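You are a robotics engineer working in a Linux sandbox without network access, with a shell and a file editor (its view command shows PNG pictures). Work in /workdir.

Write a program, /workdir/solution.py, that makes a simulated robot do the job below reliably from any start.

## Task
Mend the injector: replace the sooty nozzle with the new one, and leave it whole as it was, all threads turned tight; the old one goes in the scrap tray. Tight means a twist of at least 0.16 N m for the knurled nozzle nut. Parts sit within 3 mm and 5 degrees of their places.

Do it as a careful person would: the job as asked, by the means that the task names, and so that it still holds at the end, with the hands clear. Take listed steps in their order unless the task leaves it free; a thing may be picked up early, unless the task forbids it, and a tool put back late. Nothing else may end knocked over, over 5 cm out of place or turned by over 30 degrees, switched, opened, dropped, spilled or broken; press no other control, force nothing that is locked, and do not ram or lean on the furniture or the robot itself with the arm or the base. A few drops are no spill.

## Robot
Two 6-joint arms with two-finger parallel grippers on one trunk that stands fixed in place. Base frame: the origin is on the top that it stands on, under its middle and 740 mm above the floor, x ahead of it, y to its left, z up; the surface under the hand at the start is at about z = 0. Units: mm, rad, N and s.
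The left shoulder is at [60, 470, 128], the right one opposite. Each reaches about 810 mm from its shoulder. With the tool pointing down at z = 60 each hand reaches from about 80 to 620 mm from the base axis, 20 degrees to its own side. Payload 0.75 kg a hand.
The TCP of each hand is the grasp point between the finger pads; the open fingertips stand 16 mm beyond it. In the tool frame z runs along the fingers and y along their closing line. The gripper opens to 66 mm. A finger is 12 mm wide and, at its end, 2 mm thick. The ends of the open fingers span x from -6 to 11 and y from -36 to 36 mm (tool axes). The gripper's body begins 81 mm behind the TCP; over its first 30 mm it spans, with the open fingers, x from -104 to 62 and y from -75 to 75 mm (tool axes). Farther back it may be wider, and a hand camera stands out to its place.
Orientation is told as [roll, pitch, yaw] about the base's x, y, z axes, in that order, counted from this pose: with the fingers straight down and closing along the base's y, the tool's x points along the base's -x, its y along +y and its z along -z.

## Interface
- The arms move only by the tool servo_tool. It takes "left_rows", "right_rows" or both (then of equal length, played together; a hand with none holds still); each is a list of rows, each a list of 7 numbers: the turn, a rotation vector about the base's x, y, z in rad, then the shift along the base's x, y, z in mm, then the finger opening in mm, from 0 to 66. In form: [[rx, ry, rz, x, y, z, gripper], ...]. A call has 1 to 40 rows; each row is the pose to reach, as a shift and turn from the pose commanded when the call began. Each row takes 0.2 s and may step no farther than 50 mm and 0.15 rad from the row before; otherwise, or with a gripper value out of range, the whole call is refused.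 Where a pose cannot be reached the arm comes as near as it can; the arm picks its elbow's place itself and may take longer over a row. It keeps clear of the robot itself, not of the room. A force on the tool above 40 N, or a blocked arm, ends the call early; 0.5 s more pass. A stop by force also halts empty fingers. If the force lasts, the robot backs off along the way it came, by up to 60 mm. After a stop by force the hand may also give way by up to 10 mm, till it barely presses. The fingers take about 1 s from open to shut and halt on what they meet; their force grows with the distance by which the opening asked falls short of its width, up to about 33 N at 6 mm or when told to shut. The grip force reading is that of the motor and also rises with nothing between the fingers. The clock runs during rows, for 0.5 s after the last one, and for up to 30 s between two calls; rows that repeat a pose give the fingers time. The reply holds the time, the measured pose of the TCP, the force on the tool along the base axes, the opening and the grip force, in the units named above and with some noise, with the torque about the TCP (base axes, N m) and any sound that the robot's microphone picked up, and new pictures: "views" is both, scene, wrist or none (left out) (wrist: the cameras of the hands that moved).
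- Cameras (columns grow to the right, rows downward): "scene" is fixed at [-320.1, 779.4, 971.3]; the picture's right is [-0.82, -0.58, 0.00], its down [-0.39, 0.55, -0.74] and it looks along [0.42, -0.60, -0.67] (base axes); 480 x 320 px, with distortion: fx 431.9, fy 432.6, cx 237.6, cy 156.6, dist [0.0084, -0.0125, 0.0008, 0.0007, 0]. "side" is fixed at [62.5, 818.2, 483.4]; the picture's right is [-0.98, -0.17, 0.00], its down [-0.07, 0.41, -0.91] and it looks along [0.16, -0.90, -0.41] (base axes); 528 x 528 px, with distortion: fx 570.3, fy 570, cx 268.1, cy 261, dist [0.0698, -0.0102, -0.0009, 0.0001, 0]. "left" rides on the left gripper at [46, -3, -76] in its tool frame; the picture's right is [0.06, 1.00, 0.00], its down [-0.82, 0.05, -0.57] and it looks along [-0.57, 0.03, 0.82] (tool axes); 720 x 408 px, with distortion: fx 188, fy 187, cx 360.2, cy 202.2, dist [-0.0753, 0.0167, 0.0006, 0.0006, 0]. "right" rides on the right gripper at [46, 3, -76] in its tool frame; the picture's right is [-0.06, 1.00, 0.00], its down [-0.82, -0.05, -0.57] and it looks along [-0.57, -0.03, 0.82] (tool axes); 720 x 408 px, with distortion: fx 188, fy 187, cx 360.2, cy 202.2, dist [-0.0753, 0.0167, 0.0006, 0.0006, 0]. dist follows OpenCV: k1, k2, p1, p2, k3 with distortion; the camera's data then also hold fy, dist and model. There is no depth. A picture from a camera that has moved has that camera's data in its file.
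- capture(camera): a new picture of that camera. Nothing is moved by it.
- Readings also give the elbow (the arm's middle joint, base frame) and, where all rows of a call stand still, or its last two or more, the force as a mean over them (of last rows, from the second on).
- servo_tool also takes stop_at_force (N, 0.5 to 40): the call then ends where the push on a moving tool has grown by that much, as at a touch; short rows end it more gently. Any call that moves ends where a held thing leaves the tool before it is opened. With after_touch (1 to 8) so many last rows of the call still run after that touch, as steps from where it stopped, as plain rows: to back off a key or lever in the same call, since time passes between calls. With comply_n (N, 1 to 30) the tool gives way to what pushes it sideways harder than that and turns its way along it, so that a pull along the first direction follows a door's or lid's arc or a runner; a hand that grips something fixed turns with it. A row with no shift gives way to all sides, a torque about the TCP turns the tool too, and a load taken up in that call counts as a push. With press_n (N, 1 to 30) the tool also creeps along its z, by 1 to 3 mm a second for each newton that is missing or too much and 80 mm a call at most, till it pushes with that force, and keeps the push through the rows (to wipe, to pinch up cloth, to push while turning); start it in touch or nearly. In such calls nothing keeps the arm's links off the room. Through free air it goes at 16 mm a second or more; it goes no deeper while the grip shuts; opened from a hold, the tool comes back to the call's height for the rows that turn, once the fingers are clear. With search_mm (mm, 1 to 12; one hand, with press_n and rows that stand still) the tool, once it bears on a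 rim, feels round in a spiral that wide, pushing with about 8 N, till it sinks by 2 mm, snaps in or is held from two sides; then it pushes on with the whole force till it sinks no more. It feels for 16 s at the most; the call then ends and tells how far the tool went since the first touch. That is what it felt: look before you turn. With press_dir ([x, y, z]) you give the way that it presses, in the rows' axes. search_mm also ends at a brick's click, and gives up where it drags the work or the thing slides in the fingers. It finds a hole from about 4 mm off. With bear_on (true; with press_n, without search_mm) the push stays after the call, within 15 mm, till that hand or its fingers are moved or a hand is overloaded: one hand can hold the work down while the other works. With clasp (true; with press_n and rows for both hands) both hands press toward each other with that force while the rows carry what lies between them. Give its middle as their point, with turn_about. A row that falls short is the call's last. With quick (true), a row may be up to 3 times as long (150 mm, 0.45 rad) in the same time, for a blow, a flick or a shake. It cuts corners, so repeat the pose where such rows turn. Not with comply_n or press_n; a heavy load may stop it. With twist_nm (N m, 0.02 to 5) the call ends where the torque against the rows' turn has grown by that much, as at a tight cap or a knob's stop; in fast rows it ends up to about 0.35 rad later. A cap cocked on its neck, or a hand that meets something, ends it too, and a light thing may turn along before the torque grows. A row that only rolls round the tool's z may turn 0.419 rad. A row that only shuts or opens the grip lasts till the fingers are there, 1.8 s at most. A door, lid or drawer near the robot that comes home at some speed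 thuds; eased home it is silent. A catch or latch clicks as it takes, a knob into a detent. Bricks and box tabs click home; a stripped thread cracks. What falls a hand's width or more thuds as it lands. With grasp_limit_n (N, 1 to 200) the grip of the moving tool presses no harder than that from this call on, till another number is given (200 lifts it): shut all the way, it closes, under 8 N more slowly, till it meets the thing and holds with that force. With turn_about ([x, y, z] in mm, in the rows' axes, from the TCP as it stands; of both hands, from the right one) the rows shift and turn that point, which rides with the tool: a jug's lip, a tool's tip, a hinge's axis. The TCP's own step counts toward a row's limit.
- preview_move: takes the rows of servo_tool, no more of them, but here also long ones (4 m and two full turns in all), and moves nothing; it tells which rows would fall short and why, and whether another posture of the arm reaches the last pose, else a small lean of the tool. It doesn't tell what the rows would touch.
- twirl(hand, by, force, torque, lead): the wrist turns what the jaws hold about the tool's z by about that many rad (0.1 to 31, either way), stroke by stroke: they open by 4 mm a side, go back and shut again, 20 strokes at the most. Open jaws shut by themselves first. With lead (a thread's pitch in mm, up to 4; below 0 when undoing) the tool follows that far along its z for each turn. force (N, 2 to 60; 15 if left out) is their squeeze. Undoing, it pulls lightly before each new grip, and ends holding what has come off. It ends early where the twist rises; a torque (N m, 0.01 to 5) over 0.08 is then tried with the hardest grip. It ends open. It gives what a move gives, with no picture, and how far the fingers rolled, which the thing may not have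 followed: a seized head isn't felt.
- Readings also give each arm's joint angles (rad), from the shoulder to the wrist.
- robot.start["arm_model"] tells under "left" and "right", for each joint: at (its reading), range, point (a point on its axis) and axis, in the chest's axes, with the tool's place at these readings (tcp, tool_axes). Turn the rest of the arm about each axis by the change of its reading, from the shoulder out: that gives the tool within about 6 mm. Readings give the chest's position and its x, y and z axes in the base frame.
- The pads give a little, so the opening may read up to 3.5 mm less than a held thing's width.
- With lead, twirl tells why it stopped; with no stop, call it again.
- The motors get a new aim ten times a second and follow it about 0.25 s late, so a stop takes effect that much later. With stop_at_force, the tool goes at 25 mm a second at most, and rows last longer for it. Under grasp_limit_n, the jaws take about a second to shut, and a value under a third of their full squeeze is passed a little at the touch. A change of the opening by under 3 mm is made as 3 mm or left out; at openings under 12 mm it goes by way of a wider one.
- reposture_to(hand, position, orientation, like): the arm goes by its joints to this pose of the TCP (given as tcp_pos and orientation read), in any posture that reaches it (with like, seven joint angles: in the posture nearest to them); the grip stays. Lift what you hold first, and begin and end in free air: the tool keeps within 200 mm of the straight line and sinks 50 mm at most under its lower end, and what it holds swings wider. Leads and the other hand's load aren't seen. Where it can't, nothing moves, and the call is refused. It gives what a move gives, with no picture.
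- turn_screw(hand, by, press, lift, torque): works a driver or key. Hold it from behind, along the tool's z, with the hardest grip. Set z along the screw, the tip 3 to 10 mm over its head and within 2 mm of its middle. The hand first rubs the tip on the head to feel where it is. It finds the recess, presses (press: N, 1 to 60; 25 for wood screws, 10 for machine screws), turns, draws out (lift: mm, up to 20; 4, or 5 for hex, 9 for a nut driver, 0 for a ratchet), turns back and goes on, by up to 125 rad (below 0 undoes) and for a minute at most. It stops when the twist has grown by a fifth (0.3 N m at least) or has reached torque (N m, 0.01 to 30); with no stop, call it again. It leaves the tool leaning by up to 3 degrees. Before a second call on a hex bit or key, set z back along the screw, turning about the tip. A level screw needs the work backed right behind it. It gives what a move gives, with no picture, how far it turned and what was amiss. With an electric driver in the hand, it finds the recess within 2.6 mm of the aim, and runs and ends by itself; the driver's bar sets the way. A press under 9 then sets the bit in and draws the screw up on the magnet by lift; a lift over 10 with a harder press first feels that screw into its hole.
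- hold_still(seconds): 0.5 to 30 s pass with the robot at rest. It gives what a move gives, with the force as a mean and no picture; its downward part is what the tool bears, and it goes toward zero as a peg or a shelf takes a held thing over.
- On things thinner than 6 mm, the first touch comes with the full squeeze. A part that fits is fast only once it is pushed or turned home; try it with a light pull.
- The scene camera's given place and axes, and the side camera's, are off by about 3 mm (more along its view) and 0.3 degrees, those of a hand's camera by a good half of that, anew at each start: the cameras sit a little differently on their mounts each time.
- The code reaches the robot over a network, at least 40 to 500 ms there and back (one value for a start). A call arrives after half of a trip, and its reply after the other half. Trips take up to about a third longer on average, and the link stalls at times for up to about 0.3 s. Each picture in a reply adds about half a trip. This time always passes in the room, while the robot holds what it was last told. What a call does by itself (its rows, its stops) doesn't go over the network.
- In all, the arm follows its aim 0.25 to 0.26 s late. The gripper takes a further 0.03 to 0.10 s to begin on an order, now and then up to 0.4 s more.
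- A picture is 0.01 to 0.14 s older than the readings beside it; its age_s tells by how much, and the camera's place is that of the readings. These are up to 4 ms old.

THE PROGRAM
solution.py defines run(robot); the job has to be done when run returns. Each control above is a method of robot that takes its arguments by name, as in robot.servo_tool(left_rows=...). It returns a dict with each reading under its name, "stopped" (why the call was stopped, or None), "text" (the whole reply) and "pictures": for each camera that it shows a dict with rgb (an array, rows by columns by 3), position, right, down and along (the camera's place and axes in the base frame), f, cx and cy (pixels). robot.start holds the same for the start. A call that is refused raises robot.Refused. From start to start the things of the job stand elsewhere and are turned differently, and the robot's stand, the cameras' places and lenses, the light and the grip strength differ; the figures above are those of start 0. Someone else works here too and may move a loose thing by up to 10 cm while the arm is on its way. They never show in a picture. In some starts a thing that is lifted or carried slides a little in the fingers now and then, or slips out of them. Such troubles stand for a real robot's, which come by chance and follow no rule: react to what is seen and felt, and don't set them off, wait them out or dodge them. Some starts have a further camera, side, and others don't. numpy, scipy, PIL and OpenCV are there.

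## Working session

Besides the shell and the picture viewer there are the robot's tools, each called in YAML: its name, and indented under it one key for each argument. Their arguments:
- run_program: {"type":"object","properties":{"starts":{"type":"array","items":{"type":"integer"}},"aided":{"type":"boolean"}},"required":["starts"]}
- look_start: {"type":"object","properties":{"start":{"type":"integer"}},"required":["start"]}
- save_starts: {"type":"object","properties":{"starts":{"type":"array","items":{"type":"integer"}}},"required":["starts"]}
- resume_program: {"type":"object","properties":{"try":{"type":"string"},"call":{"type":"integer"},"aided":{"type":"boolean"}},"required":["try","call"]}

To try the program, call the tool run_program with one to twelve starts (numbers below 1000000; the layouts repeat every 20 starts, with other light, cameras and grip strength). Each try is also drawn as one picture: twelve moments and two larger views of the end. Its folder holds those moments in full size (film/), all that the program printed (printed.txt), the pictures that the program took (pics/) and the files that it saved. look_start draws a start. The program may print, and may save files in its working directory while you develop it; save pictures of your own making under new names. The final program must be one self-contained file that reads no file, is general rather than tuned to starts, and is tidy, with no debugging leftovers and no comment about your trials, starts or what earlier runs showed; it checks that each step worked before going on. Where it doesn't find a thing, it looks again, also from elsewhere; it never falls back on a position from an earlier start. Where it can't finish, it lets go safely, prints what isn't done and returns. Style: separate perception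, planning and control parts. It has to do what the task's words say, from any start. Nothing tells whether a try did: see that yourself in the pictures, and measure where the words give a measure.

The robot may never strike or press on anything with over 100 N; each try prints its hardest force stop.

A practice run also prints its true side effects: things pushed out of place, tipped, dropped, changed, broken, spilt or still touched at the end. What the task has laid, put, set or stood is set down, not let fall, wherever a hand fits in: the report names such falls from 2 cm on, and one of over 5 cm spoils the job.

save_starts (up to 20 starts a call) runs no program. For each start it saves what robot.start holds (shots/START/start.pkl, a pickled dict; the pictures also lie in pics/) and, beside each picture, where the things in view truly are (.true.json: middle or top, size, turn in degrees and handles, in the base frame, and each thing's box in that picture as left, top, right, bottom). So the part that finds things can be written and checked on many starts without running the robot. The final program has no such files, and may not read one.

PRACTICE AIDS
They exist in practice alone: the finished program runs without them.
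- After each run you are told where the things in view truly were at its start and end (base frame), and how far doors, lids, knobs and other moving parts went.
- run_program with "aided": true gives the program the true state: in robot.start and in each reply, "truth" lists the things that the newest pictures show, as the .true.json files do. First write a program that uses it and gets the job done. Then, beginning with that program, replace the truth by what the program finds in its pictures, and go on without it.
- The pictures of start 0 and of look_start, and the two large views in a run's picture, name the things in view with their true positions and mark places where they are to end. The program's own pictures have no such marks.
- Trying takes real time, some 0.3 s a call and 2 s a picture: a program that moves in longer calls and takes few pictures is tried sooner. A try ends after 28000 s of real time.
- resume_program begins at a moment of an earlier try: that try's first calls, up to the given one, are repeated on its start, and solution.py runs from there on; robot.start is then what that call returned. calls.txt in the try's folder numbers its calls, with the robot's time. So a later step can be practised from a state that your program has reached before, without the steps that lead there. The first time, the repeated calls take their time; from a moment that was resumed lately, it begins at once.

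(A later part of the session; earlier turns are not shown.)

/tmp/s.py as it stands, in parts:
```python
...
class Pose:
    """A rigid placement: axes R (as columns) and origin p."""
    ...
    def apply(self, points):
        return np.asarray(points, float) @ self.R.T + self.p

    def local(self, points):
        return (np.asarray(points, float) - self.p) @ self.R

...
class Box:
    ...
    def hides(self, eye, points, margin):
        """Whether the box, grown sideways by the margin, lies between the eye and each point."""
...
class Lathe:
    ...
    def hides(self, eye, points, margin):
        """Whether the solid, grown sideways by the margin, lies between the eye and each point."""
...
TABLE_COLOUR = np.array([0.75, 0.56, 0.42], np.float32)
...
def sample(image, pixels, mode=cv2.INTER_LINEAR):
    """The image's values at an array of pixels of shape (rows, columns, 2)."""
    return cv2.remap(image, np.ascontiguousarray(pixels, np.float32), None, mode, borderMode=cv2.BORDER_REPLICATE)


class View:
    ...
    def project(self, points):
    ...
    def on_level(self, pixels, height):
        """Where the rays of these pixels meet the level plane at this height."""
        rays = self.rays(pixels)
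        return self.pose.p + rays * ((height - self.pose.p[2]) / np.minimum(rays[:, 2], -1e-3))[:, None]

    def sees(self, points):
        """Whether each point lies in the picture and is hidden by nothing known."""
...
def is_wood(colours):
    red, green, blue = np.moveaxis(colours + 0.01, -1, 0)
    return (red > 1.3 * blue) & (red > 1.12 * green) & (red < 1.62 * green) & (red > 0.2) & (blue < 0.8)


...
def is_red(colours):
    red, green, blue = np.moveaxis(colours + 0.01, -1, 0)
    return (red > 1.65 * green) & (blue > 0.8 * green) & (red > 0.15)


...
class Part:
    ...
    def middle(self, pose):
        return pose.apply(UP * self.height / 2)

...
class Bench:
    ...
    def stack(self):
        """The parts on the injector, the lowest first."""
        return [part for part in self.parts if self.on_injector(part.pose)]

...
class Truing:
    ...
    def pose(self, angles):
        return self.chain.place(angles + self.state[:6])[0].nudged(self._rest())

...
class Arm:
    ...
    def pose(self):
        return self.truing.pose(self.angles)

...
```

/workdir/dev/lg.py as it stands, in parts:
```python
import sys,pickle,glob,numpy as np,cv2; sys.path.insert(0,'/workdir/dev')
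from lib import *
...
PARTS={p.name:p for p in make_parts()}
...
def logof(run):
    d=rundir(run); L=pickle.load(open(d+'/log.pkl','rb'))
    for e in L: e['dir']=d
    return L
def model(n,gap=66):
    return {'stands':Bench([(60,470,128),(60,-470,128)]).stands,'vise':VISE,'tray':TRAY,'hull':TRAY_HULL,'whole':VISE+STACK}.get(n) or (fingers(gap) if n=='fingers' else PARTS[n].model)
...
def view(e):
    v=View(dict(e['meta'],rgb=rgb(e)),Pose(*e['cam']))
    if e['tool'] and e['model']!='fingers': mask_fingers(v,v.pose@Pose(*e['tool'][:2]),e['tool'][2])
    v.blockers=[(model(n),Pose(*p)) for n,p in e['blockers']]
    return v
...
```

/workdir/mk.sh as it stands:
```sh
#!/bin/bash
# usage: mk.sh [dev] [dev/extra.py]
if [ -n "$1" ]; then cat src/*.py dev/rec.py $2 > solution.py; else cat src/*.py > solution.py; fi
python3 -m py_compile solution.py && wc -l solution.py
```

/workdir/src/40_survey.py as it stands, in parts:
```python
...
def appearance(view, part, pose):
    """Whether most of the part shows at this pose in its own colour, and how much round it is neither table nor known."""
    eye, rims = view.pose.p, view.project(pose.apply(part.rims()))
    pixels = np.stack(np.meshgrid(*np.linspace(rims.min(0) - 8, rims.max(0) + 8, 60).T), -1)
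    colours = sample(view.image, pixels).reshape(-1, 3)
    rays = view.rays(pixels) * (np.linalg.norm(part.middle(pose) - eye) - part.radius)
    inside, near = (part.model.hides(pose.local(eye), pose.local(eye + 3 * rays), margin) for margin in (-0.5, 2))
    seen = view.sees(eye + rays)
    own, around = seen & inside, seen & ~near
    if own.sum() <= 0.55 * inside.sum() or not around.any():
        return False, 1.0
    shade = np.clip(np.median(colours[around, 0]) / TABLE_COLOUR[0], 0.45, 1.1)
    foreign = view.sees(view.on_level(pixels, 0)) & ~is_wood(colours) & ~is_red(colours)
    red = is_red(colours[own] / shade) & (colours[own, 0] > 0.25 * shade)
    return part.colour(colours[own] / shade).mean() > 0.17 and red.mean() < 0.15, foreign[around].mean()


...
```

```bash
cd /workdir; python3 - <<'E'
import sys; sys.path.insert(0,'/workdir/dev')
p='src/40_survey.py'; s=open(p).read()
a='''"""Whether most of the part shows at this pose in its own colour, and how much round it is neither table nor known."""'''
b='''"""Whether most of the part shows at this pose in its own colour, and the share of strange things round it."""'''
assert a in s
s=s.replace(a,b)
open(p,'w').write(s)
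E
cat dev/t15.py
```

```text
from lg import *
NAMES={'sooty nozzle':'sooty nozzle','new nozzle':'new nozzle','nut':'knurled nozzle nut','sleeve':'copper sealing sleeve','spacer':'nozzle spacer'}
res={}
for d in sorted(glob.glob('/workdir/runs/0[23][0-9]_*/log.pkl')):
    r=d.split('/')[-2]; L=logof(r); V=None
    for i,e in enumerate(L):
        if e['truth'] is None or e['who'] not in('spot','identify') or e['expected'][1][2]>60: continue
        q=PARTS[e['model']]; t=[x for x in e['truth'] if x['name']==NAMES[e['model']]]; P=Pose(*e['fit'])
        if e['support']>0.43 and (e['who']=='identify' or i%3==0):
            true=bool(t) and np.linalg.norm(q.middle(P)-t[0]['centre'])<30
            ok,f=appearance(view(e),q,P); res.setdefault((q.name,bool(true),bool(ok and f<0.3)),[]).append('%s#%d:%.2f'%(r[2:].replace('_start',':'),i,f))
for k,v in sorted(res.items()): print(k,len(v),' '.join(v) if k[1]!=k[2] else ' '.join(x for x in v if x[-4:]>'0.15' and x[-4:]<'0.45'))
```

```bash
cd /workdir/dev; head -30 lg.py; cat > t18.py <<'E'
from lg import *
NAMES={'sooty nozzle':'sooty nozzle','new nozzle':'new nozzle','nut':'knurled nozzle nut','sleeve':'copper sealing sleeve','spacer':'nozzle spacer'}
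def app(view, part, pose):
    eye, rims = view.pose.p, view.project(pose.apply(part.rims()))
    pixels = np.stack(np.meshgrid(*np.linspace(rims.min(0) - 8, rims.max(0) + 8, 60).T), -1)
    colours = sample(view.image, pixels).reshape(-1, 3)
    rays = view.rays(pixels) * (np.linalg.norm(part.middle(pose) - eye) - part.radius)
    inside, near = (part.model.hides(pose.local(eye), pose.local(eye + 3 * rays), margin) for margin in (-0.5, 2))
    seen = view.sees(eye + rays)
    own, around = seen & inside, seen & ~near
    if own.sum() <= 0.55 * inside.sum() or not around.any():
        return (round(own.sum()/inside.sum(),2),)
    shade = np.clip(np.median(colours[around, 0]) / TABLE_COLOUR[0], 0.45, 1.1)
    foreign = view.sees(view.on_level(pixels, 0)) & ~is_wood(colours) & ~is_red(colours)
    red = is_red(colours[own] / shade) & (colours[own, 0] > 0.25 * shade)
    return tuple(np.round([part.colour(colours[own] / shade).mean(), red.mean(), foreign[around].mean()],2))
res={}
for d in sorted(glob.glob('/workdir/runs/0[23][0-9]_*/log.pkl')):
    r=d.split('/')[-2]; L=logof(r); V=None
    for i,e in enumerate(L):
        if e['truth'] is None or e['who'] not in('spot','identify') or e['expected'][1][2]>60 or e['model']!='sooty nozzle': continue
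        q=PARTS[e['model']]; t=[x for x in e['truth'] if x['name']==NAMES[e['model']]]; P=Pose(*e['fit'])
        if e['support']>0.43 and (e['who']=='identify' or i%3==0 or r.endswith('202')):
            true=bool(t) and np.linalg.norm(q.middle(P)-t[0]['centre'])<30
            print(r,i,e['who'],true,round(e['support'],2),app(view(e),q,P))
E
python3 t18.py
```

```text
import sys,pickle,glob,numpy as np,cv2; sys.path.insert(0,'/workdir/dev')
from lib import *
ns=load(); globals().update(ns)
np.set_printoptions(precision=2,suppress=True,linewidth=200)
PARTS={p.name:p for p in make_parts()}
def rundir(run):
    g=sorted(glob.glob(f'/workdir/runs/*{run}')); return g[-1]
def logof(run):
    d=rundir(run); L=pickle.load(open(d+'/log.pkl','rb'))
    for e in L: e['dir']=d
    return L
def model(n,gap=66):
    return {'stands':Bench([(60,470,128),(60,-470,128)]).stands,'vise':VISE,'tray':TRAY,'hull':TRAY_HULL,'whole':VISE+STACK}.get(n) or (fingers(gap) if n=='fingers' else PARTS[n].model)
import functools,json
@functools.lru_cache(None)
def files(d):
    caps=[int(l.split()[0]) for l in open(d+'/calls.txt') if 'capture' in l]
    fs=sorted((f for f in glob.glob(d+'/pics/*.png') if not f.split('/')[-1].startswith('000_')),key=lambda f:int(f.split('/')[-1].split('_')[0]))
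    return dict(zip(caps,fs))
def picture(f):
    m=json.load(open(f[:-4]+'.json')); m['rgb']=cv2.imread(f)[...,::-1].copy(); return m
def rgb(e):
    n,c=e['n']
    if c=='hand': c=min(('left','right'),key=lambda h:np.abs(np.array(json.load(open(e['dir']+'/pics/000_%s.json'%h))['position'])-e['meta']['position']).sum())
    f=files(e['dir'])[n] if n else e['dir']+'/pics/000_%s.png'%c
    return cv2.imread(f)[...,::-1].copy()
def view(e):
    v=View(dict(e['meta'],rgb=rgb(e)),Pose(*e['cam']))
    if e['tool'] and e['model']!='fingers': mask_fingers(v,v.pose@Pose(*e['tool'][:2]),e['tool'][2])
    v.blockers=[(model(n),Pose(*p)) for n,p in e['blockers']]
021_start48 315 spot True 0.81 (np.float64(0.76), np.float64(0.1), np.float64(0.0))
023_start60 1025 identify True 0.96 (np.float64(0.97), np.float64(0.0), np.float64(0.0))
023_start60 1032 spot True 0.86 (np.float64(0.96), np.float64(0.0), np.float64(0.0))
023_start60 1047 spot True 0.67 (np.float64(0.84), np.float64(0.03), np.float64(0.0))
023_start61 722 identify True 0.82 (np.float64(0.69), np.float64(0.0), np.float64(0.0))
023_start61 729 spot True 0.61 (np.float64(0.69), np.float64(0.0), np.float64(0.0))
023_start61 744 spot True 0.86 (np.float64(0.69), np.float64(0.01), np.float64(0.0))
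023_start62 767 identify True 0.93 (np.float64(0.66), np.float64(0.0), np.float64(0.0))
023_start63 837 identify True 0.46 (np.float64(0.5), np.float64(0.08), np.float64(0.01))
027_start120 312 spot True 0.76 (np.float64(0.79), np.float64(0.08), np.float64(0.0))
027_start123 312 spot True 0.96 (np.float64(0.7), np.float64(0.04), np.float64(0.0))
027_start126 300 spot True 0.88 (np.float64(0.74), np.float64(0.12), np.float64(0.0))
027_start129 264 spot True 0.85 (np.float64(0.71), np.float64(0.08), np.float64(0.0))
028_start64 911 identify True 0.9 (np.float64(0.86), np.float64(0.0), np.float64(0.0))
028_start64 918 spot True 0.67 (np.float64(0.64), np.float64(0.0), np.float64(0.1))
028_start64 933 spot True 0.64 (np.float64(0.78), np.float64(0.05), np.float64(0.0))
028_start65 785 identify False 0.5 (np.float64(0.0), np.float64(0.0), np.float64(0.42))
028_start65 813 identify False 0.51 (np.float64(0.0), np.float64(0.86), np.float64(0.0))
028_start65 1102 identify False 0.62 (np.float64(0.17), np.float64(0.39), np.float64(0.01))
028_start65 1395 identify False 0.6 (np.float64(0.0), np.float64(0.86), np.float64(0.0))
028_start65 1423 identify False 0.61 (np.float64(0.15), np.float64(0.39), np.float64(0.01))
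028_start65 1681 identify False 0.6 (np.float64(0.12), np.float64(0.58), np.float64(0.0))
028_start66 962 identify True 0.86 (np.float64(0.84), np.float64(0.0), np.float64(0.0))
028_start66 969 spot True 0.78 (np.float64(0.83), np.float64(0.0), np.float64(0.0))
028_start66 1173 identify True 0.85 (np.float64(0.79), np.float64(0.0), np.float64(0.0))
028_start66 1182 spot True 0.8 (np.float64(0.9), np.float64(0.0), np.float64(0.04))
028_start67 845 identify True 0.82 (np.float64(0.8), np.float64(0.0), np.float64(0.01))
028_start67 858 spot True 0.68 (np.float64(0.85), np.float64(0.0), np.float64(0.03))
029_start200 378 spot True 0.85 (np.float64(0.71), np.float64(0.08), np.float64(0.0))
029_start201 312 spot True 0.83 (np.float64(0.75), np.float64(0.11), np.float64(0.0))
029_start202 375 spot True 0.88 (np.float64(0.73), np.float64(0.2), np.float64(0.0))
029_start204 276 spot True 0.92 (np.float64(0.66), np.float64(0.07), np.float64(0.0))
029_start205 339 spot True 0.97 (np.float64(0.64), np.float64(0.01), np.float64(0.0))
029_start206 357 spot True 0.98 (np.float64(0.77), np.float64(0.12), np.float64(0.0))
029_start207 321 spot True 0.94 (np.float64(0.59), np.float64(0.05), np.float64(0.0))
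```

```bash
cd /workdir; sed -i 's/red.mean() < 0.15, foreign/red.mean() < 0.3, foreign/' src/40_survey.py; grep -n "red.mean" src/40_survey.py; cp -r src dev/bak/src_030; ./mk.sh dev
```

```text
140:    return part.colour(colours[own] / shade).mean() > 0.17 and red.mean() < 0.3, foreign[around].mean()
2315 solution.py
```

run_program:
  starts: [210,211,212,213,214,215,216,217,218,219,223,228]
  aided: true

```text
start 210: the program ran to its end; ended at 841 s after 632 calls; force stops 0; side effects: none; picture: runs/030_start210/film.png
truly, at the start (base frame, mm): new nozzle middle [214.0, -132.0, 27.0], turned 156.0 degrees; copper sealing sleeve middle [275.0, -50.0, 127.0], turned -90.0 degrees; knurled nozzle nut middle [275.0, -50.0, 97.0], turned -90.0 degrees; sooty nozzle middle [275.0, -50.0, 121.0], turned -90.0 degrees; scrap top [145.0, 88.0, 4.0], turned -123.0 degrees; scrap tray middle [145.0, 88.0, 13.0], turned -123.0 degrees; leaflet middle [609.0, -35.0, 133.0], turned -79.0 degrees
truly, at the end (base frame, mm): nozzle spacer middle [275.0, -50.0, 90.0], turned -90.0 degrees; new nozzle middle [275.0, -51.0, 121.0], turned 174.0 degrees; copper sealing sleeve middle [275.0, -51.0, 127.0], turned -87.0 degrees; knurled nozzle nut middle [275.0, -50.0, 97.0], turned -45.0 degrees; sooty nozzle middle [143.0, 86.0, 31.0], turned 151.0 degrees; scrap top [145.0, 88.0, 4.0], turned -123.0 degrees; pump vane middle [290.0, 493.0, 16.0], turned -90.0 degrees; drive gear middle [370.0, 514.0, 29.0], turned -90.0 degrees; pump vane middle [290.0, 531.0, 16.0], turned -90.0 degrees; brass thumb nut middle [220.0, 520.0, 8.0], turned -90.0 degrees; vane rack middle [290.0, 550.0, 6.0], turned -90.0 degrees; pump rotor middle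 [370.0, 586.0, 26.0], turned -90.0 degrees; shaft rack middle [370.0, 550.0, 13.0], turned -90.0 degrees
While trying to put the sooty nozzle in the scrap tray: the sooty nozzle cannot be brought to its place.
While trying to put the sooty nozzle in the scrap tray: the right hand has no way to [153.  88.  91.].
While trying to put the sooty nozzle in the scrap tray: the sooty nozzle is not in the fingers.
While trying to put the sooty nozzle in the scrap tray: the right hand has no way to [153.  87.  91.].
While trying to put the sooty nozzle in the scrap tray: the sooty nozzle cannot be brought to its place.
While trying to put the sooty nozzle in the scrap tray: the right hand has no way to [152.  91.  91.].
While trying to put the sooty nozzle in the scrap tray: the right hand has no way to [153.  88.  92.].
The injector is mended, and the sooty nozzle is in the scrap tray.
time 841 calls 632 pics 139 cpu 64

start 211: the program ran to its end; ended at 683 s after 438 calls; force stops 0; side effects: none; picture: runs/030_start211/film.png
truly, at the start (base frame, mm): new nozzle middle [176.0, -174.0, 27.0], turned 115.0 degrees; copper sealing sleeve middle [225.0, -50.0, 127.0], turned -90.0 degrees; knurled nozzle nut middle [225.0, -50.0, 97.0], turned -90.0 degrees; sooty nozzle middle [225.0, -50.0, 121.0], turned -90.0 degrees; scrap top [253.0, 110.0, 4.0], turned -115.0 degrees; scrap tray middle [253.0, 110.0, 13.0], turned -115.0 degrees; leaflet middle [524.0, -161.0, 133.0], turned -81.0 degrees
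truly, at the end (base frame, mm): new nozzle middle [225.0, -50.0, 121.0], turned 112.0 degrees; copper sealing sleeve middle [224.0, -51.0, 127.0], turned -100.0 degrees; knurled nozzle nut middle [225.0, -50.0, 97.0], turned -108.0 degrees; sooty nozzle middle [253.0, 102.0, 31.0], turned -67.0 degrees; scrap top [253.0, 110.0, 4.0], turned -115.0 degrees; shaft rack middle [320.0, 550.0, 13.0], turned -90.0 degrees; leaflet middle [524.0, -161.0, 133.0], turned -81.0 degrees; scrap tray middle [253.0, 110.0, 13.0], turned -115.0 degrees
The injector is mended, and the sooty nozzle is in the scrap tray.
time 682 calls 438 pics 78 cpu 42

start 212: the program ran to its end; ended at 576 s after 425 calls; force stops 0; side effects: none; picture: runs/030_start212/film.png
truly, at the start (base frame, mm): new nozzle middle [274.0, -281.0, 27.0], turned -144.0 degrees; copper sealing sleeve middle [225.0, -50.0, 127.0], turned -90.0 degrees; knurled nozzle nut middle [225.0, -50.0, 97.0], turned -90.0 degrees; sooty nozzle middle [225.0, -50.0, 121.0], turned -90.0 degrees; scrap top [155.0, 80.0, 4.0], turned -66.0 degrees; leaflet middle [448.0, -138.0, 133.0], turned -102.0 degrees; drive gear middle [320.0, 514.0, 29.0], turned -90.0 degrees; pump rotor middle [320.0, 586.0, 26.0], turned -90.0 degrees; pump vane middle [240.0, 493.0, 16.0], turned -90.0 degrees; pump vane middle [240.0, 531.0, 16.0], turned -90.0 degrees; shaft rack middle [320.0, 550.0, 13.0], turned -90.0 degrees; vane rack middle [240.0, 550.0, 6.0], turned -90.0 degrees; brass thumb nut middle [170.0, 520.0, 8.0], turned -90.0 degrees; feed pump block middle [250.0, 750.0, 41.0], turned -90.0 degrees; scrap tray middle [155.0, 80.0, 13.0], turned -66.0 degrees; leaflet middle [529.0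, 750.0, 133.0], turned -90.0 degrees
truly, at the end (base frame, mm): new nozzle middle [225.0, -50.0, 121.0], turned 131.0 degrees; copper sealing sleeve middle [225.0, -51.0, 127.0], turned -123.0 degrees; knurled nozzle nut middle [225.0, -50.0, 97.0], turned -17.0 degrees; sooty nozzle middle [154.0, 83.0, 31.0], turned -165.0 degrees; scrap top [155.0, 80.0, 4.0], turned -66.0 degrees; drive gear middle [320.0, 514.0, 29.0], turned -90.0 degrees; pump vane middle [240.0, 493.0, 16.0], turned -90.0 degrees; pump vane middle [240.0, 531.0, 16.0], turned -90.0 degrees; brass thumb nut middle [170.0, 520.0, 8.0], turned -90.0 degrees; vane rack middle [240.0, 550.0, 6.0], turned -90.0 degrees; shaft rack middle [320.0, 550.0, 13.0], turned -90.0 degrees; pump rotor middle [320.0, 586.0, 26.0], turned -90.0 degrees; leaflet middle [448.0, -138.0, 133.0], turned -102.0 degrees
While trying to put the sleeve on: the sleeve is not in its place.
The injector is mended, and the sooty nozzle is in the scrap tray.
time 576 calls 425 pics 83 cpu 51

start 213: the program ran to its end; ended at 616 s after 435 calls; force stops 0; side effects: none; picture: runs/030_start213/film.png
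truly, at the start (base frame, mm): new nozzle middle [122.0, -178.0, 27.0], turned 74.0 degrees; copper sealing sleeve middle [225.0, 0.0, 127.0], turned -90.0 degrees; knurled nozzle nut middle [225.0, 0.0, 97.0], turned -90.0 degrees; sooty nozzle middle [225.0, 0.0, 121.0], turned -90.0 degrees; scrap top [152.0, 194.0, 4.0], turned -89.0 degrees; scrap tray middle [152.0, 194.0, 13.0], turned -89.0 degrees; leaflet middle [544.0, 17.0, 133.0], turned -98.0 degrees
truly, at the end (base frame, mm): new nozzle middle [225.0, 1.0, 121.0], turned 69.0 degrees; copper sealing sleeve middle [225.0, 1.0, 127.0], turned -179.0 degrees; knurled nozzle nut middle [225.0, 0.0, 97.0], turned 15.0 degrees; sooty nozzle middle [153.0, 198.0, 31.0], turned -28.0 degrees; scrap top [152.0, 194.0, 4.0], turned -89.0 degrees; drive gear middle [320.0, 564.0, 29.0], turned -90.0 degrees; shaft rack middle [320.0, 600.0, 13.0], turned -90.0 degrees; vane rack middle [240.0, 600.0, 6.0], turned -90.0 degrees; pump rotor middle [320.0, 636.0, 26.0], turned -90.0 degrees; scrap tray middle [152.0, 194.0, 13.0], turned -89.0 degrees
The injector is mended, and the sooty nozzle is in the scrap tray.
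time 616 calls 435 pics 78 cpu 40

start 214: the program ran to its end; ended at 617 s after 430 calls; force stops 0; side effects: none; picture: runs/030_start214/film.png
truly, at the start (base frame, mm): new nozzle middle [171.0, -118.0, 27.0], turned -123.0 degrees; copper sealing sleeve middle [175.0, 50.0, 127.0], turned -90.0 degrees; knurled nozzle nut middle [175.0, 50.0, 97.0], turned -90.0 degrees; sooty nozzle middle [175.0, 50.0, 121.0], turned -90.0 degrees; scrap top [147.0, 225.0, 4.0], turned -66.0 degrees; leaflet middle [465.0, 37.0, 133.0], turned -107.0 degrees; scrap tray middle [147.0, 225.0, 13.0], turned -66.0 degrees; drive gear middle [270.0, 614.0, 29.0], turned -90.0 degrees; pump vane middle [190.0, 593.0, 16.0], turned -90.0 degrees
truly, at the end (base frame, mm): new nozzle middle [175.0, 50.0, 121.0], turned -124.0 degrees; copper sealing sleeve middle [175.0, 50.0, 127.0], turned -78.0 degrees; knurled nozzle nut middle [175.0, 50.0, 97.0], turned -30.0 degrees; sooty nozzle middle [156.0, 245.0, 31.0], turned -79.0 degrees; scrap top [148.0, 225.0, 4.0], turned -66.0 degrees; drive gear middle [270.0, 614.0, 29.0], turned -90.0 degrees; scrap tray middle [148.0, 225.0, 13.0], turned -66.0 degrees; shaft rack middle [270.0, 650.0, 13.0], turned -90.0 degrees; pump rotor middle [270.0, 686.0, 26.0], turned -90.0 degrees; vane rack middle [190.0, 650.0, 6.0], turned -90.0 degrees
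The injector is mended, and the sooty nozzle is in the scrap tray.
time 617 calls 430 pics 74 cpu 39

start 215: the program ran to its end; ended at 600 s after 429 calls; force stops 0; side effects: none; picture: runs/030_start215/film.png
truly, at the start (base frame, mm): new nozzle middle [353.0, 42.0, 27.0], turned 177.0 degrees; copper sealing sleeve middle [275.0, 0.0, 127.0], turned -90.0 degrees; knurled nozzle nut middle [275.0, 0.0, 97.0], turned -90.0 degrees; sooty nozzle middle [275.0, 0.0, 121.0], turned -90.0 degrees; scrap top [244.0, 166.0, 4.0], turned -121.0 degrees; scrap tray middle [244.0, 166.0, 13.0], turned -121.0 degrees; leaflet middle [540.0, -93.0, 133.0], turned -74.0 degrees
truly, at the end (base frame, mm): new nozzle middle [275.0, 0.0, 121.0], turned -98.0 degrees; copper sealing sleeve middle [275.0, 1.0, 127.0], turned -100.0 degrees; knurled nozzle nut middle [275.0, 0.0, 97.0], turned 12.0 degrees; sooty nozzle middle [247.0, 167.0, 31.0], turned -76.0 degrees; scrap top [244.0, 165.0, 4.0], turned -121.0 degrees; pump vane middle [290.0, 543.0, 16.0], turned -90.0 degrees; drive gear middle [370.0, 564.0, 29.0], turned -90.0 degrees; brass thumb nut middle [220.0, 570.0, 8.0], turned -90.0 degrees; pump vane middle [290.0, 581.0, 16.0], turned -90.0 degrees; vane rack middle [290.0, 600.0, 6.0], turned -90.0 degrees; scrap tray middle [244.0, 165.0, 13.0], turned -121.0 degrees; shaft rack middle [370.0, 600.0, 13.0], turned -90.0 degrees
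The injector is mended, and the sooty nozzle is in the scrap tray.
time 600 calls 429 pics 74 cpu 40

start 216: the program ran to its end; ended at 942 s after 518 calls; force stops 0; side effects: none; picture: runs/030_start216/film.png
truly, at the start (base frame, mm): new nozzle middle [359.0, -47.0, 27.0], turned -107.0 degrees; copper sealing sleeve middle [275.0, -50.0, 127.0], turned -90.0 degrees; knurled nozzle nut middle [275.0, -50.0, 97.0], turned -90.0 degrees; sooty nozzle middle [275.0, -50.0, 121.0], turned -90.0 degrees; scrap top [172.0, 56.0, 4.0], turned -59.0 degrees; scrap tray middle [172.0, 56.0, 13.0], turned -59.0 degrees; leaflet middle [530.0, 52.0, 133.0], turned -95.0 degrees
truly, at the end (base frame, mm): nozzle spacer middle [275.0, -50.0, 90.0], turned -91.0 degrees; new nozzle middle [275.0, -50.0, 121.0], turned 143.0 degrees; copper sealing sleeve middle [275.0, -50.0, 127.0], turned -89.0 degrees; knurled nozzle nut middle [275.0, -50.0, 97.0], turned 81.0 degrees; sooty nozzle middle [171.0, 59.0, 31.0], turned -108.0 degrees; scrap top [172.0, 56.0, 4.0], turned -59.0 degrees; pump vane middle [290.0, 493.0, 16.0], turned -90.0 degrees; drive gear middle [370.0, 514.0, 29.0], turned -90.0 degrees; brass thumb nut middle [220.0, 520.0, 8.0], turned -90.0 degrees; pump vane middle [290.0, 531.0, 16.0], turned -90.0 degrees; vane rack middle [290.0, 550.0, 6.0], turned -90.0 degrees; pump rotor middle [370.0, 586.0, 26.0], turned -90.0 degrees; shaft rack middle [370.0, 550.0, 13.0], turned -90.0 degrees
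While trying to put the nut on: the nut is not in the fingers.
The injector is mended, and the sooty nozzle is in the scrap tray.
time 942 calls 518 pics 94 cpu 65

start 217: the program ran to its end; ended at 575 s after 452 calls; force stops 0; side effects: none; picture: runs/030_start217/film.png
truly, at the start (base frame, mm): new nozzle middle [218.0, 105.0, 27.0], turned 82.0 degrees; copper sealing sleeve middle [275.0, 50.0, 127.0], turned -90.0 degrees; knurled nozzle nut middle [275.0, 50.0, 97.0], turned -90.0 degrees; sooty nozzle middle [275.0, 50.0, 121.0], turned -90.0 degrees; scrap top [268.0, 283.0, 4.0], turned -60.0 degrees; scrap tray middle [268.0, 283.0, 13.0], turned -60.0 degrees; leaflet middle [586.0, 7.0, 133.0], turned -105.0 degrees
truly, at the end (base frame, mm): new nozzle middle [275.0, 50.0, 121.0], turned 76.0 degrees; copper sealing sleeve middle [275.0, 50.0, 127.0], turned -100.0 degrees; knurled nozzle nut middle [275.0, 50.0, 97.0], turned -24.0 degrees; sooty nozzle middle [266.0, 283.0, 31.0], turned -7.0 degrees; scrap top [268.0, 283.0, 4.0], turned -60.0 degrees; scrap tray middle [268.0, 283.0, 13.0], turned -60.0 degrees; drive gear middle [370.0, 614.0, 29.0], turned -90.0 degrees; brass thumb nut middle [220.0, 620.0, 8.0], turned -90.0 degrees; vane rack middle [290.0, 650.0, 6.0], turned -90.0 degrees; shaft rack middle [370.0, 650.0, 13.0], turned -90.0 degrees; pump rotor middle [370.0, 686.0, 26.0], turned -90.0 degrees
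The injector is mended, and the sooty nozzle is in the scrap tray.
time 575 calls 452 pics 74 cpu 42

start 218: the program ran to its end; ended at 635 s after 415 calls; force stops 0; side effects: none; picture: runs/030_start218/film.png
truly, at the start (base frame, mm): new nozzle middle [118.0, -174.0, 27.0], turned 63.0 degrees; copper sealing sleeve middle [225.0, 50.0, 127.0], turned -90.0 degrees; knurled nozzle nut middle [225.0, 50.0, 97.0], turned -90.0 degrees; sooty nozzle middle [225.0, 50.0, 121.0], turned -90.0 degrees; scrap top [90.0, 183.0, 4.0], turned -60.0 degrees; leaflet middle [472.0, 98.0, 133.0], turned -106.0 degrees; scrap tray middle [90.0, 183.0, 13.0], turned -60.0 degrees
truly, at the end (base frame, mm): new nozzle middle [225.0, 50.0, 121.0], turned 54.0 degrees; copper sealing sleeve middle [224.0, 50.0, 127.0], turned -97.0 degrees; knurled nozzle nut middle [225.0, 50.0, 97.0], turned 22.0 degrees; sooty nozzle middle [91.0, 182.0, 31.0], turned -158.0 degrees; scrap top [90.0, 183.0, 4.0], turned -60.0 degrees; drive gear middle [320.0, 614.0, 29.0], turned -90.0 degrees; brass thumb nut middle [170.0, 620.0, 8.0], turned -90.0 degrees; shaft rack middle [320.0, 650.0, 13.0], turned -90.0 degrees; pump rotor middle [320.0, 686.0, 26.0], turned -90.0 degrees; scrap tray middle [90.0, 183.0, 13.0], turned -60.0 degrees; leaflet middle [472.0, 98.0, 133.0], turned -106.0 degrees
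The injector is mended, and the sooty nozzle is in the scrap tray.
time 634 calls 415 pics 78 cpu 44

start 219: the program ran to its end; ended at 629 s after 421 calls; force stops 0; side effects: none; picture: runs/030_start219/film.png
truly, at the start (base frame, mm): new nozzle middle [235.0, -151.0, 27.0], turned -88.0 degrees; copper sealing sleeve middle [275.0, 50.0, 127.0], turned -90.0 degrees; knurled nozzle nut middle [275.0, 50.0, 97.0], turned -90.0 degrees; sooty nozzle middle [275.0, 50.0, 121.0], turned -90.0 degrees; scrap top [275.0, 238.0, 4.0], turned -79.0 degrees; leaflet middle [487.0, 156.0, 133.0], turned -81.0 degrees; scrap tray middle [275.0, 238.0, 13.0], turned -79.0 degrees
truly, at the end (base frame, mm): new nozzle middle [275.0, 50.0, 121.0], turned -75.0 degrees; copper sealing sleeve middle [275.0, 51.0, 127.0], turned -96.0 degrees; knurled nozzle nut middle [275.0, 50.0, 97.0], turned -17.0 degrees; sooty nozzle middle [277.0, 235.0, 31.0], turned 173.0 degrees; scrap top [276.0, 237.0, 4.0], turned -79.0 degrees; scrap tray middle [276.0, 237.0, 13.0], turned -79.0 degrees; pump vane middle [290.0, 593.0, 16.0], turned -90.0 degrees; drive gear middle [370.0, 614.0, 29.0], turned -90.0 degrees; brass thumb nut middle [220.0, 620.0, 8.0], turned -90.0 degrees; pump vane middle [290.0, 631.0, 16.0], turned -90.0 degrees; vane rack middle [290.0, 650.0, 6.0], turned -90.0 degrees; shaft rack middle [370.0, 650.0, 13.0], turned -90.0 degrees; leaflet middle [487.0, 156.0, 133.0], turned -81.0 degrees
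The injector is mended, and the sooty nozzle is in the scrap tray.
time 629 calls 421 pics 78 cpu 40

start 223: the program ran to its end; ended at 601 s after 430 calls; force stops 0; side effects: none; picture: runs/030_start223/film.png
truly, at the start (base frame, mm): new nozzle middle [132.0, -80.0, 27.0], turned 127.0 degrees; copper sealing sleeve middle [225.0, -50.0, 127.0], turned -90.0 degrees; knurled nozzle nut middle [225.0, -50.0, 97.0], turned -90.0 degrees; sooty nozzle middle [225.0, -50.0, 121.0], turned -90.0 degrees; scrap top [164.0, 110.0, 4.0], turned -110.0 degrees; drive gear middle [320.0, 514.0, 29.0], turned -90.0 degrees; pump rotor middle [320.0, 586.0, 26.0], turned -90.0 degrees; leaflet middle [467.0, -71.0, 133.0], turned -70.0 degrees; shaft rack middle [320.0, 550.0, 13.0], turned -90.0 degrees; pump vane middle [240.0, 493.0, 16.0], turned -90.0 degrees; pump vane middle [240.0, 531.0, 16.0], turned -90.0 degrees; vane rack middle [240.0, 550.0, 6.0], turned -90.0 degrees; brass thumb nut middle [170.0, 520.0, 8.0], turned -90.0 degrees; leaflet middle [528.0, 750.0, 133.0], turned -90.0 degrees; feed pump block middle [250.0, 750.0, 41.0], turned -90.0 degrees; scrap tray middle [164.0, 110.0, 13.0], turned -110.0 degrees
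truly, at the end (base frame, mm): new nozzle middle [225.0, -50.0, 121.0], turned 156.0 degrees; copper sealing sleeve middle [225.0, -50.0, 127.0], turned -96.0 degrees; knurled nozzle nut middle [225.0, -50.0, 97.0], turned 6.0 degrees; sooty nozzle middle [164.0, 113.0, 31.0], turned -51.0 degrees; scrap top [164.0, 110.0, 4.0], turned -110.0 degrees; drive gear middle [320.0, 514.0, 29.0], turned -90.0 degrees; pump vane middle [240.0, 493.0, 16.0], turned -90.0 degrees; pump vane middle [240.0, 531.0, 16.0], turned -90.0 degrees; brass thumb nut middle [170.0, 520.0, 8.0], turned -90.0 degrees; vane rack middle [240.0, 550.0, 6.0], turned -90.0 degrees; shaft rack middle [320.0, 550.0, 13.0], turned -90.0 degrees; pump rotor middle [320.0, 586.0, 26.0], turned -90.0 degrees; scrap tray middle [164.0, 110.0, 13.0], turned -110.0 degrees
The injector is mended, and the sooty nozzle is in the scrap tray.
time 601 calls 430 pics 74 cpu 36

start 228: the program ran to its end; ended at 587 s after 446 calls; force stops 0; side effects: none; picture: runs/030_start228/film.png
truly, at the start (base frame, mm): new nozzle middle [105.0, -75.0, 27.0], turned -167.0 degrees; copper sealing sleeve middle [175.0, 50.0, 127.0], turned -90.0 degrees; knurled nozzle nut middle [175.0, 50.0, 97.0], turned -90.0 degrees; sooty nozzle middle [175.0, 50.0, 121.0], turned -90.0 degrees; scrap top [41.0, 152.0, 4.0], turned -104.0 degrees; leaflet middle [434.0, 13.0, 133.0], turned -103.0 degrees; scrap tray middle [41.0, 152.0, 13.0], turned -104.0 degrees
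truly, at the end (base frame, mm): nozzle spacer middle [175.0, 50.0, 90.0], turned -90.0 degrees; new nozzle middle [175.0, 50.0, 121.0], turned 169.0 degrees; copper sealing sleeve middle [175.0, 50.0, 127.0], turned -102.0 degrees; knurled nozzle nut middle [175.0, 50.0, 97.0], turned -68.0 degrees; sooty nozzle middle [41.0, 152.0, 31.0], turned -40.0 degrees; scrap top [41.0, 152.0, 4.0], turned -104.0 degrees
While trying to put the nut on: the nut is not in its place.
The injector is mended, and the sooty nozzle is in the scrap tray.
time 587 calls 446 pics 87 cpu 61
```

```bash
cd /workdir; cat dev/tr.sh; cat dev/rec.py; grep -n -i "mishap\|While\|cannot\|no way\|plan" runs/030_start210/trace.txt | head -80
```

```text
#!/bin/bash
# tr.sh RUN from to
sed 's/  */ /g' runs/$1/trace.txt | awk -v a=${2:-0} -v b=${3:-99999} '$1>=a && $1<=b' | grep -v "${4:-true_on\|< settle\|< roll\|< travel\|< grasp}" | cut -c1-${5:-150}


import pickle as _pickle, time as _time, traceback as _tb
np.set_printoptions(precision=1,suppress=True,linewidth=200)
LOG=[]; _S=dict(t=0,truth=None,calls=0,pics=0,job=None,depth=0)
_F=open('trace.txt','w')
def _p(*a): print('%5.0f c%-3d'%(_S['t'],_S['calls']),' '*_S['depth'],*a,file=_F,flush=True)
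_NAMES={'sooty nozzle':'sooty nozzle','new nozzle':'new nozzle','nut':'knurled nozzle nut','sleeve':'copper sealing sleeve','spacer':'spacer'}
def _truth(name):
    for t in _S['truth'] or []:
        if _NAMES.get(name,name) in t['name'] and 'centre' in t: return t
class _Robot:
    def __init__(s,r): s.r=r; s.start=r.start; s.Refused=r.Refused; _S['truth']=r.start.get('truth')
    def __getattr__(s,k):
        def f(*a,**kw):
            r=getattr(s.r,k)(*a,**kw); _S['calls']+=1; _S['t']=r.get('time_s',_S['t'])
            if k=='capture':
                _S['truth']=r.pop('truth',None); pic=r['pictures'][kw['camera']]; pic['_n']=(_S['calls'],kw['camera']); _S['pics']+=1
            if r.get('stopped'): _p('STOP',r['stopped'])
            for l in r.get('text','').split('\n'):
                if any(w in l for w in ('sound','thud','crack','click','short','heard')): _p('TEXT',l[:200])
            return r
        return f
_vi=View.__init__
def _init(s,picture,pose=None):
    _vi(s,picture,pose); s.n=picture.get('_n',(0,'scene' if s.rgb.shape[1]==480 else 'side' if s.rgb.shape[1]==528 else 'hand')); s.tool=None; s.meta={k:v for k,v in picture.items() if k!='rgb'}
View.__init__=_init
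_mf=mask_fingers
def mask_fingers(view,tool,gap): view.tool=((view.pose.inverse()@tool).R,(view.pose.inverse()@tool).p,gap); _mf(view,tool,gap)
def _mname(m):
    if m is VISE: return 'vise'
    if _S['job'] and m is _S['job'].bench.stands: return 'stands'
    if m is TRAY: return 'tray'
    if m is TRAY_HULL: return 'hull'
    for q in _S['job'].bench.parts if _S['job'] else []:
        if q.model is m: return q.name
    return 'fingers' if isinstance(m.shapes[0],Wire) else 'whole'
_search=search
def search(view,model,expected,covariance,tries=3,**kw):
    f=_search(view,model,expected,covariance,tries,**kw); n=_mname(model); T=lambda p:(p.R,p.p); st=[x.name for x in _tb.extract_stack(limit=3)]; who=st[0] if st[1]=='confirm' else st[1]
    if st[1]=='confirm' and who=='<genexpr>': who='recover'
    t=_truth(n)
    LOG.append(dict(n=view.n,meta=view.meta,cam=T(view.pose),tool=view.tool,blockers=[(_mname(m),T(p)) for m,p in view.blockers],model=n,expected=T(expected),cov=covariance,fit=T(f.pose),support=f.support,count=f.count,merit=f.merit,who=who,truth=_S['truth']))
    m=expected.motion_to(f.pose); s=''
    if t is not None and who in('spot','true_hold','identify','recover'):
        q=[q for q in _S['job'].bench.parts if q.name==n][0]
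        s='foot %s err %s tilt %.1f/%d'%(f.pose.p,f.pose.apply(UP*q.height/2)-t['centre']-_S['off'],np.degrees(angle_between(f.pose.axis,UP)),t['tilt'])
    elif who in('spot','true_hold','identify','recover'): s='foot %s tilt %.1f'%(f.pose.p,np.degrees(angle_between(f.pose.axis,UP)))
    if who not in('fit_resting','<genexpr>','fit_held') and n!='fingers': _p('#%d'%(len(LOG)-1),who,n,'sup %.2f n %d d'%(f.support,f.count),m[3:],np.degrees(m[:3]),s)
    return f
_S['off']=np.zeros(3)
_fh=fit_held
def fit_held(view,part,grip,gripped,closing):
    k=len(LOG); f=_fh(view,part,grip,gripped,closing); es=LOG[k:]; del LOG[k:]
    e=es[0]; e['who']='true_hold'; LOG.append(e)
    if f is None: _p('#%d'%k,'true_hold',part.name,'NONE',['%.2f'%x['support'] for x in es]); return f
    e.update(fit=(f.pose.R,f.pose.p),support=f.support,count=f.count); t=_truth(part.name); m=gripped.motion_to(f.pose)
    _p('#%d'%k,'true_hold',part.name,'sup %.2f n %d d'%(f.support,f.count),m[3:],np.degrees(m[:3]),'foot',f.pose.p,'err',t and part.middle(f.pose)-t['centre']-_S['off'],'tilt %.1f/%s'%(np.degrees(angle_between(f.pose.axis,UP)),t and t['tilt']))
    return f
def _short(a):
    if isinstance(a,Arm): return a.hand
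    if isinstance(a,Part): return a.name
    if isinstance(a,Pose): return str(a.p)
    if isinstance(a,(float,int)): return '%.2f'%a
    if isinstance(a,Plan): return 'cost %.0f %s open %.0f%s lean %.0f goal %s %s'%(a.cost,a.arm.hand,a.grip.opening,' ENDWISE'*a.grip.endwise,np.degrees(np.arcsin(-a.axes[2,0])),a.goal.p,a.goal.axis)
    if isinstance(a,Exception): return str(a)
    if isinstance(a,(tuple,)): return '('+' '.join(map(_short,a))+')'
    if isinstance(a,(bool,type(None),str)): return str(a)
    return ''
def _wrap(cls,name,after=None,enter=True):
    f=getattr(cls,name)
    def g(s,*a,**k):
        if enter: _p('>',name,*map(_short,a)); _S['depth']+=1
        c=_S['calls']
        try: r=f(s,*a,**k)
        except Exception as e:
            if not getattr(e,'told',0): e.told=1; _p('!!',name,repr(e))
            raise
        finally: _S['depth']-=enter
        if after: _p('<',name,'%d calls'%(_S['calls']-c),_short(r),after(s,a,r))
        return r
    setattr(cls,name,g)
def _fix(s,a,r):
    t=None
    for x in s.robot.start.get('truth') or []:
        if x['name']=='knurled nozzle nut': t=x
    if t: _S['off']=(s.bench.vise.p-t['centre'])*[1,1,0]
    return s.bench.vise.p,'yaw %.1f'%np.degrees(rotvec(s.bench.vise.R)[2]),'off',_S['off']
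def _arm(s,a,r):
    e=''
    if a and isinstance(a[0],Pose):
        m=s._miss(a[0],np.array(a[1],float) if len(a)>1 and np.ndim(a[1]) else np.zeros(3))[0]; e='miss %s %s'%(m[3:],np.degrees(m[:3]))
    return 'p %s q6 %.2f %s F %s gap %.1f'%(s.pose.p,s.angles[5],e,s.reply[s.hand+'_force'],s.gap)
for n in ('pick','place','carry','release','take_nut_off','undo','tighten','run_down','withdraw','check_injector','lift','set_down','bring'):
    for c in (Job,Carrier,Turner):
        if hasattr(c,n): _wrap(c,n)
for n in ('survey','overview','hover','recover'): _wrap(Crew,n)
_wrap(Crew,'find_vise',_fix); _wrap(Crew,'find',lambda s,a,r:(a[0].pose.p,a[0].pose.axis,_truth(a[0].name) and _truth(a[0].name)['centre'])); _wrap(Crew,'find_tray',lambda s,a,r:s.bench.tray.p-_S['off'])
for n in ('travel','settle','slide','roll','grasp'): _wrap(Arm,n,_arm,False)
_wrap(Arm,'mean_twist',lambda s,a,r:'q6 %.3f p %s'%(s.angles[5],s.pose.p),False); _wrap(Crew,'follow_tray',lambda s,a,r:(s.bench.tray.p-_S['off'],_truth('scrap tray') and _truth('scrap tray')['centre']),False)
_la=Play.lose_aim
def _lose(s,scale=None):
    if scale: _p('AIM LOST scale %.1f'%scale)
    _la(s,scale or 1.0)
Play.lose_aim=_lose
_ji=Job.__init__
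def _jinit(s,robot): _ji(s,robot); _S['job']=s
Job.__init__=_jinit
_run=run
def run(robot):
    t0=_time.process_time()
    try: _run(_Robot(robot))
    except Exception: print(_tb.format_exc()[-900:])
    finally:
        b=_S['job'].bench; np.savez_compressed('chart.npz',bare=b.bare,covered=b.covered); _pickle.dump(LOG,open('log.pkl','wb')); print('time %.0f calls %d pics %d cpu %.0f'%(_S['t'],_S['calls'],_S['pics'],_time.process_time()-t0))
137:  248 c168     !! bring Mishap('the sooty nozzle cannot be brought to its place')
178:  295 c206     !! travel Mishap('the right hand has no way to [153.  88.  91.]')
214:  330 c233     !! lift Mishap('the sooty nozzle is not in the fingers')
252:  374 c261     !! travel Mishap('the right hand has no way to [153.  87.  91.]')
291:  410 c290     !! bring Mishap('the sooty nozzle cannot be brought to its place')
330:  447 c321     !! travel Mishap('the right hand has no way to [152.  91.  91.]')
369:  492 c359     !! travel Mishap('the right hand has no way to [153.  88.  92.]')
```

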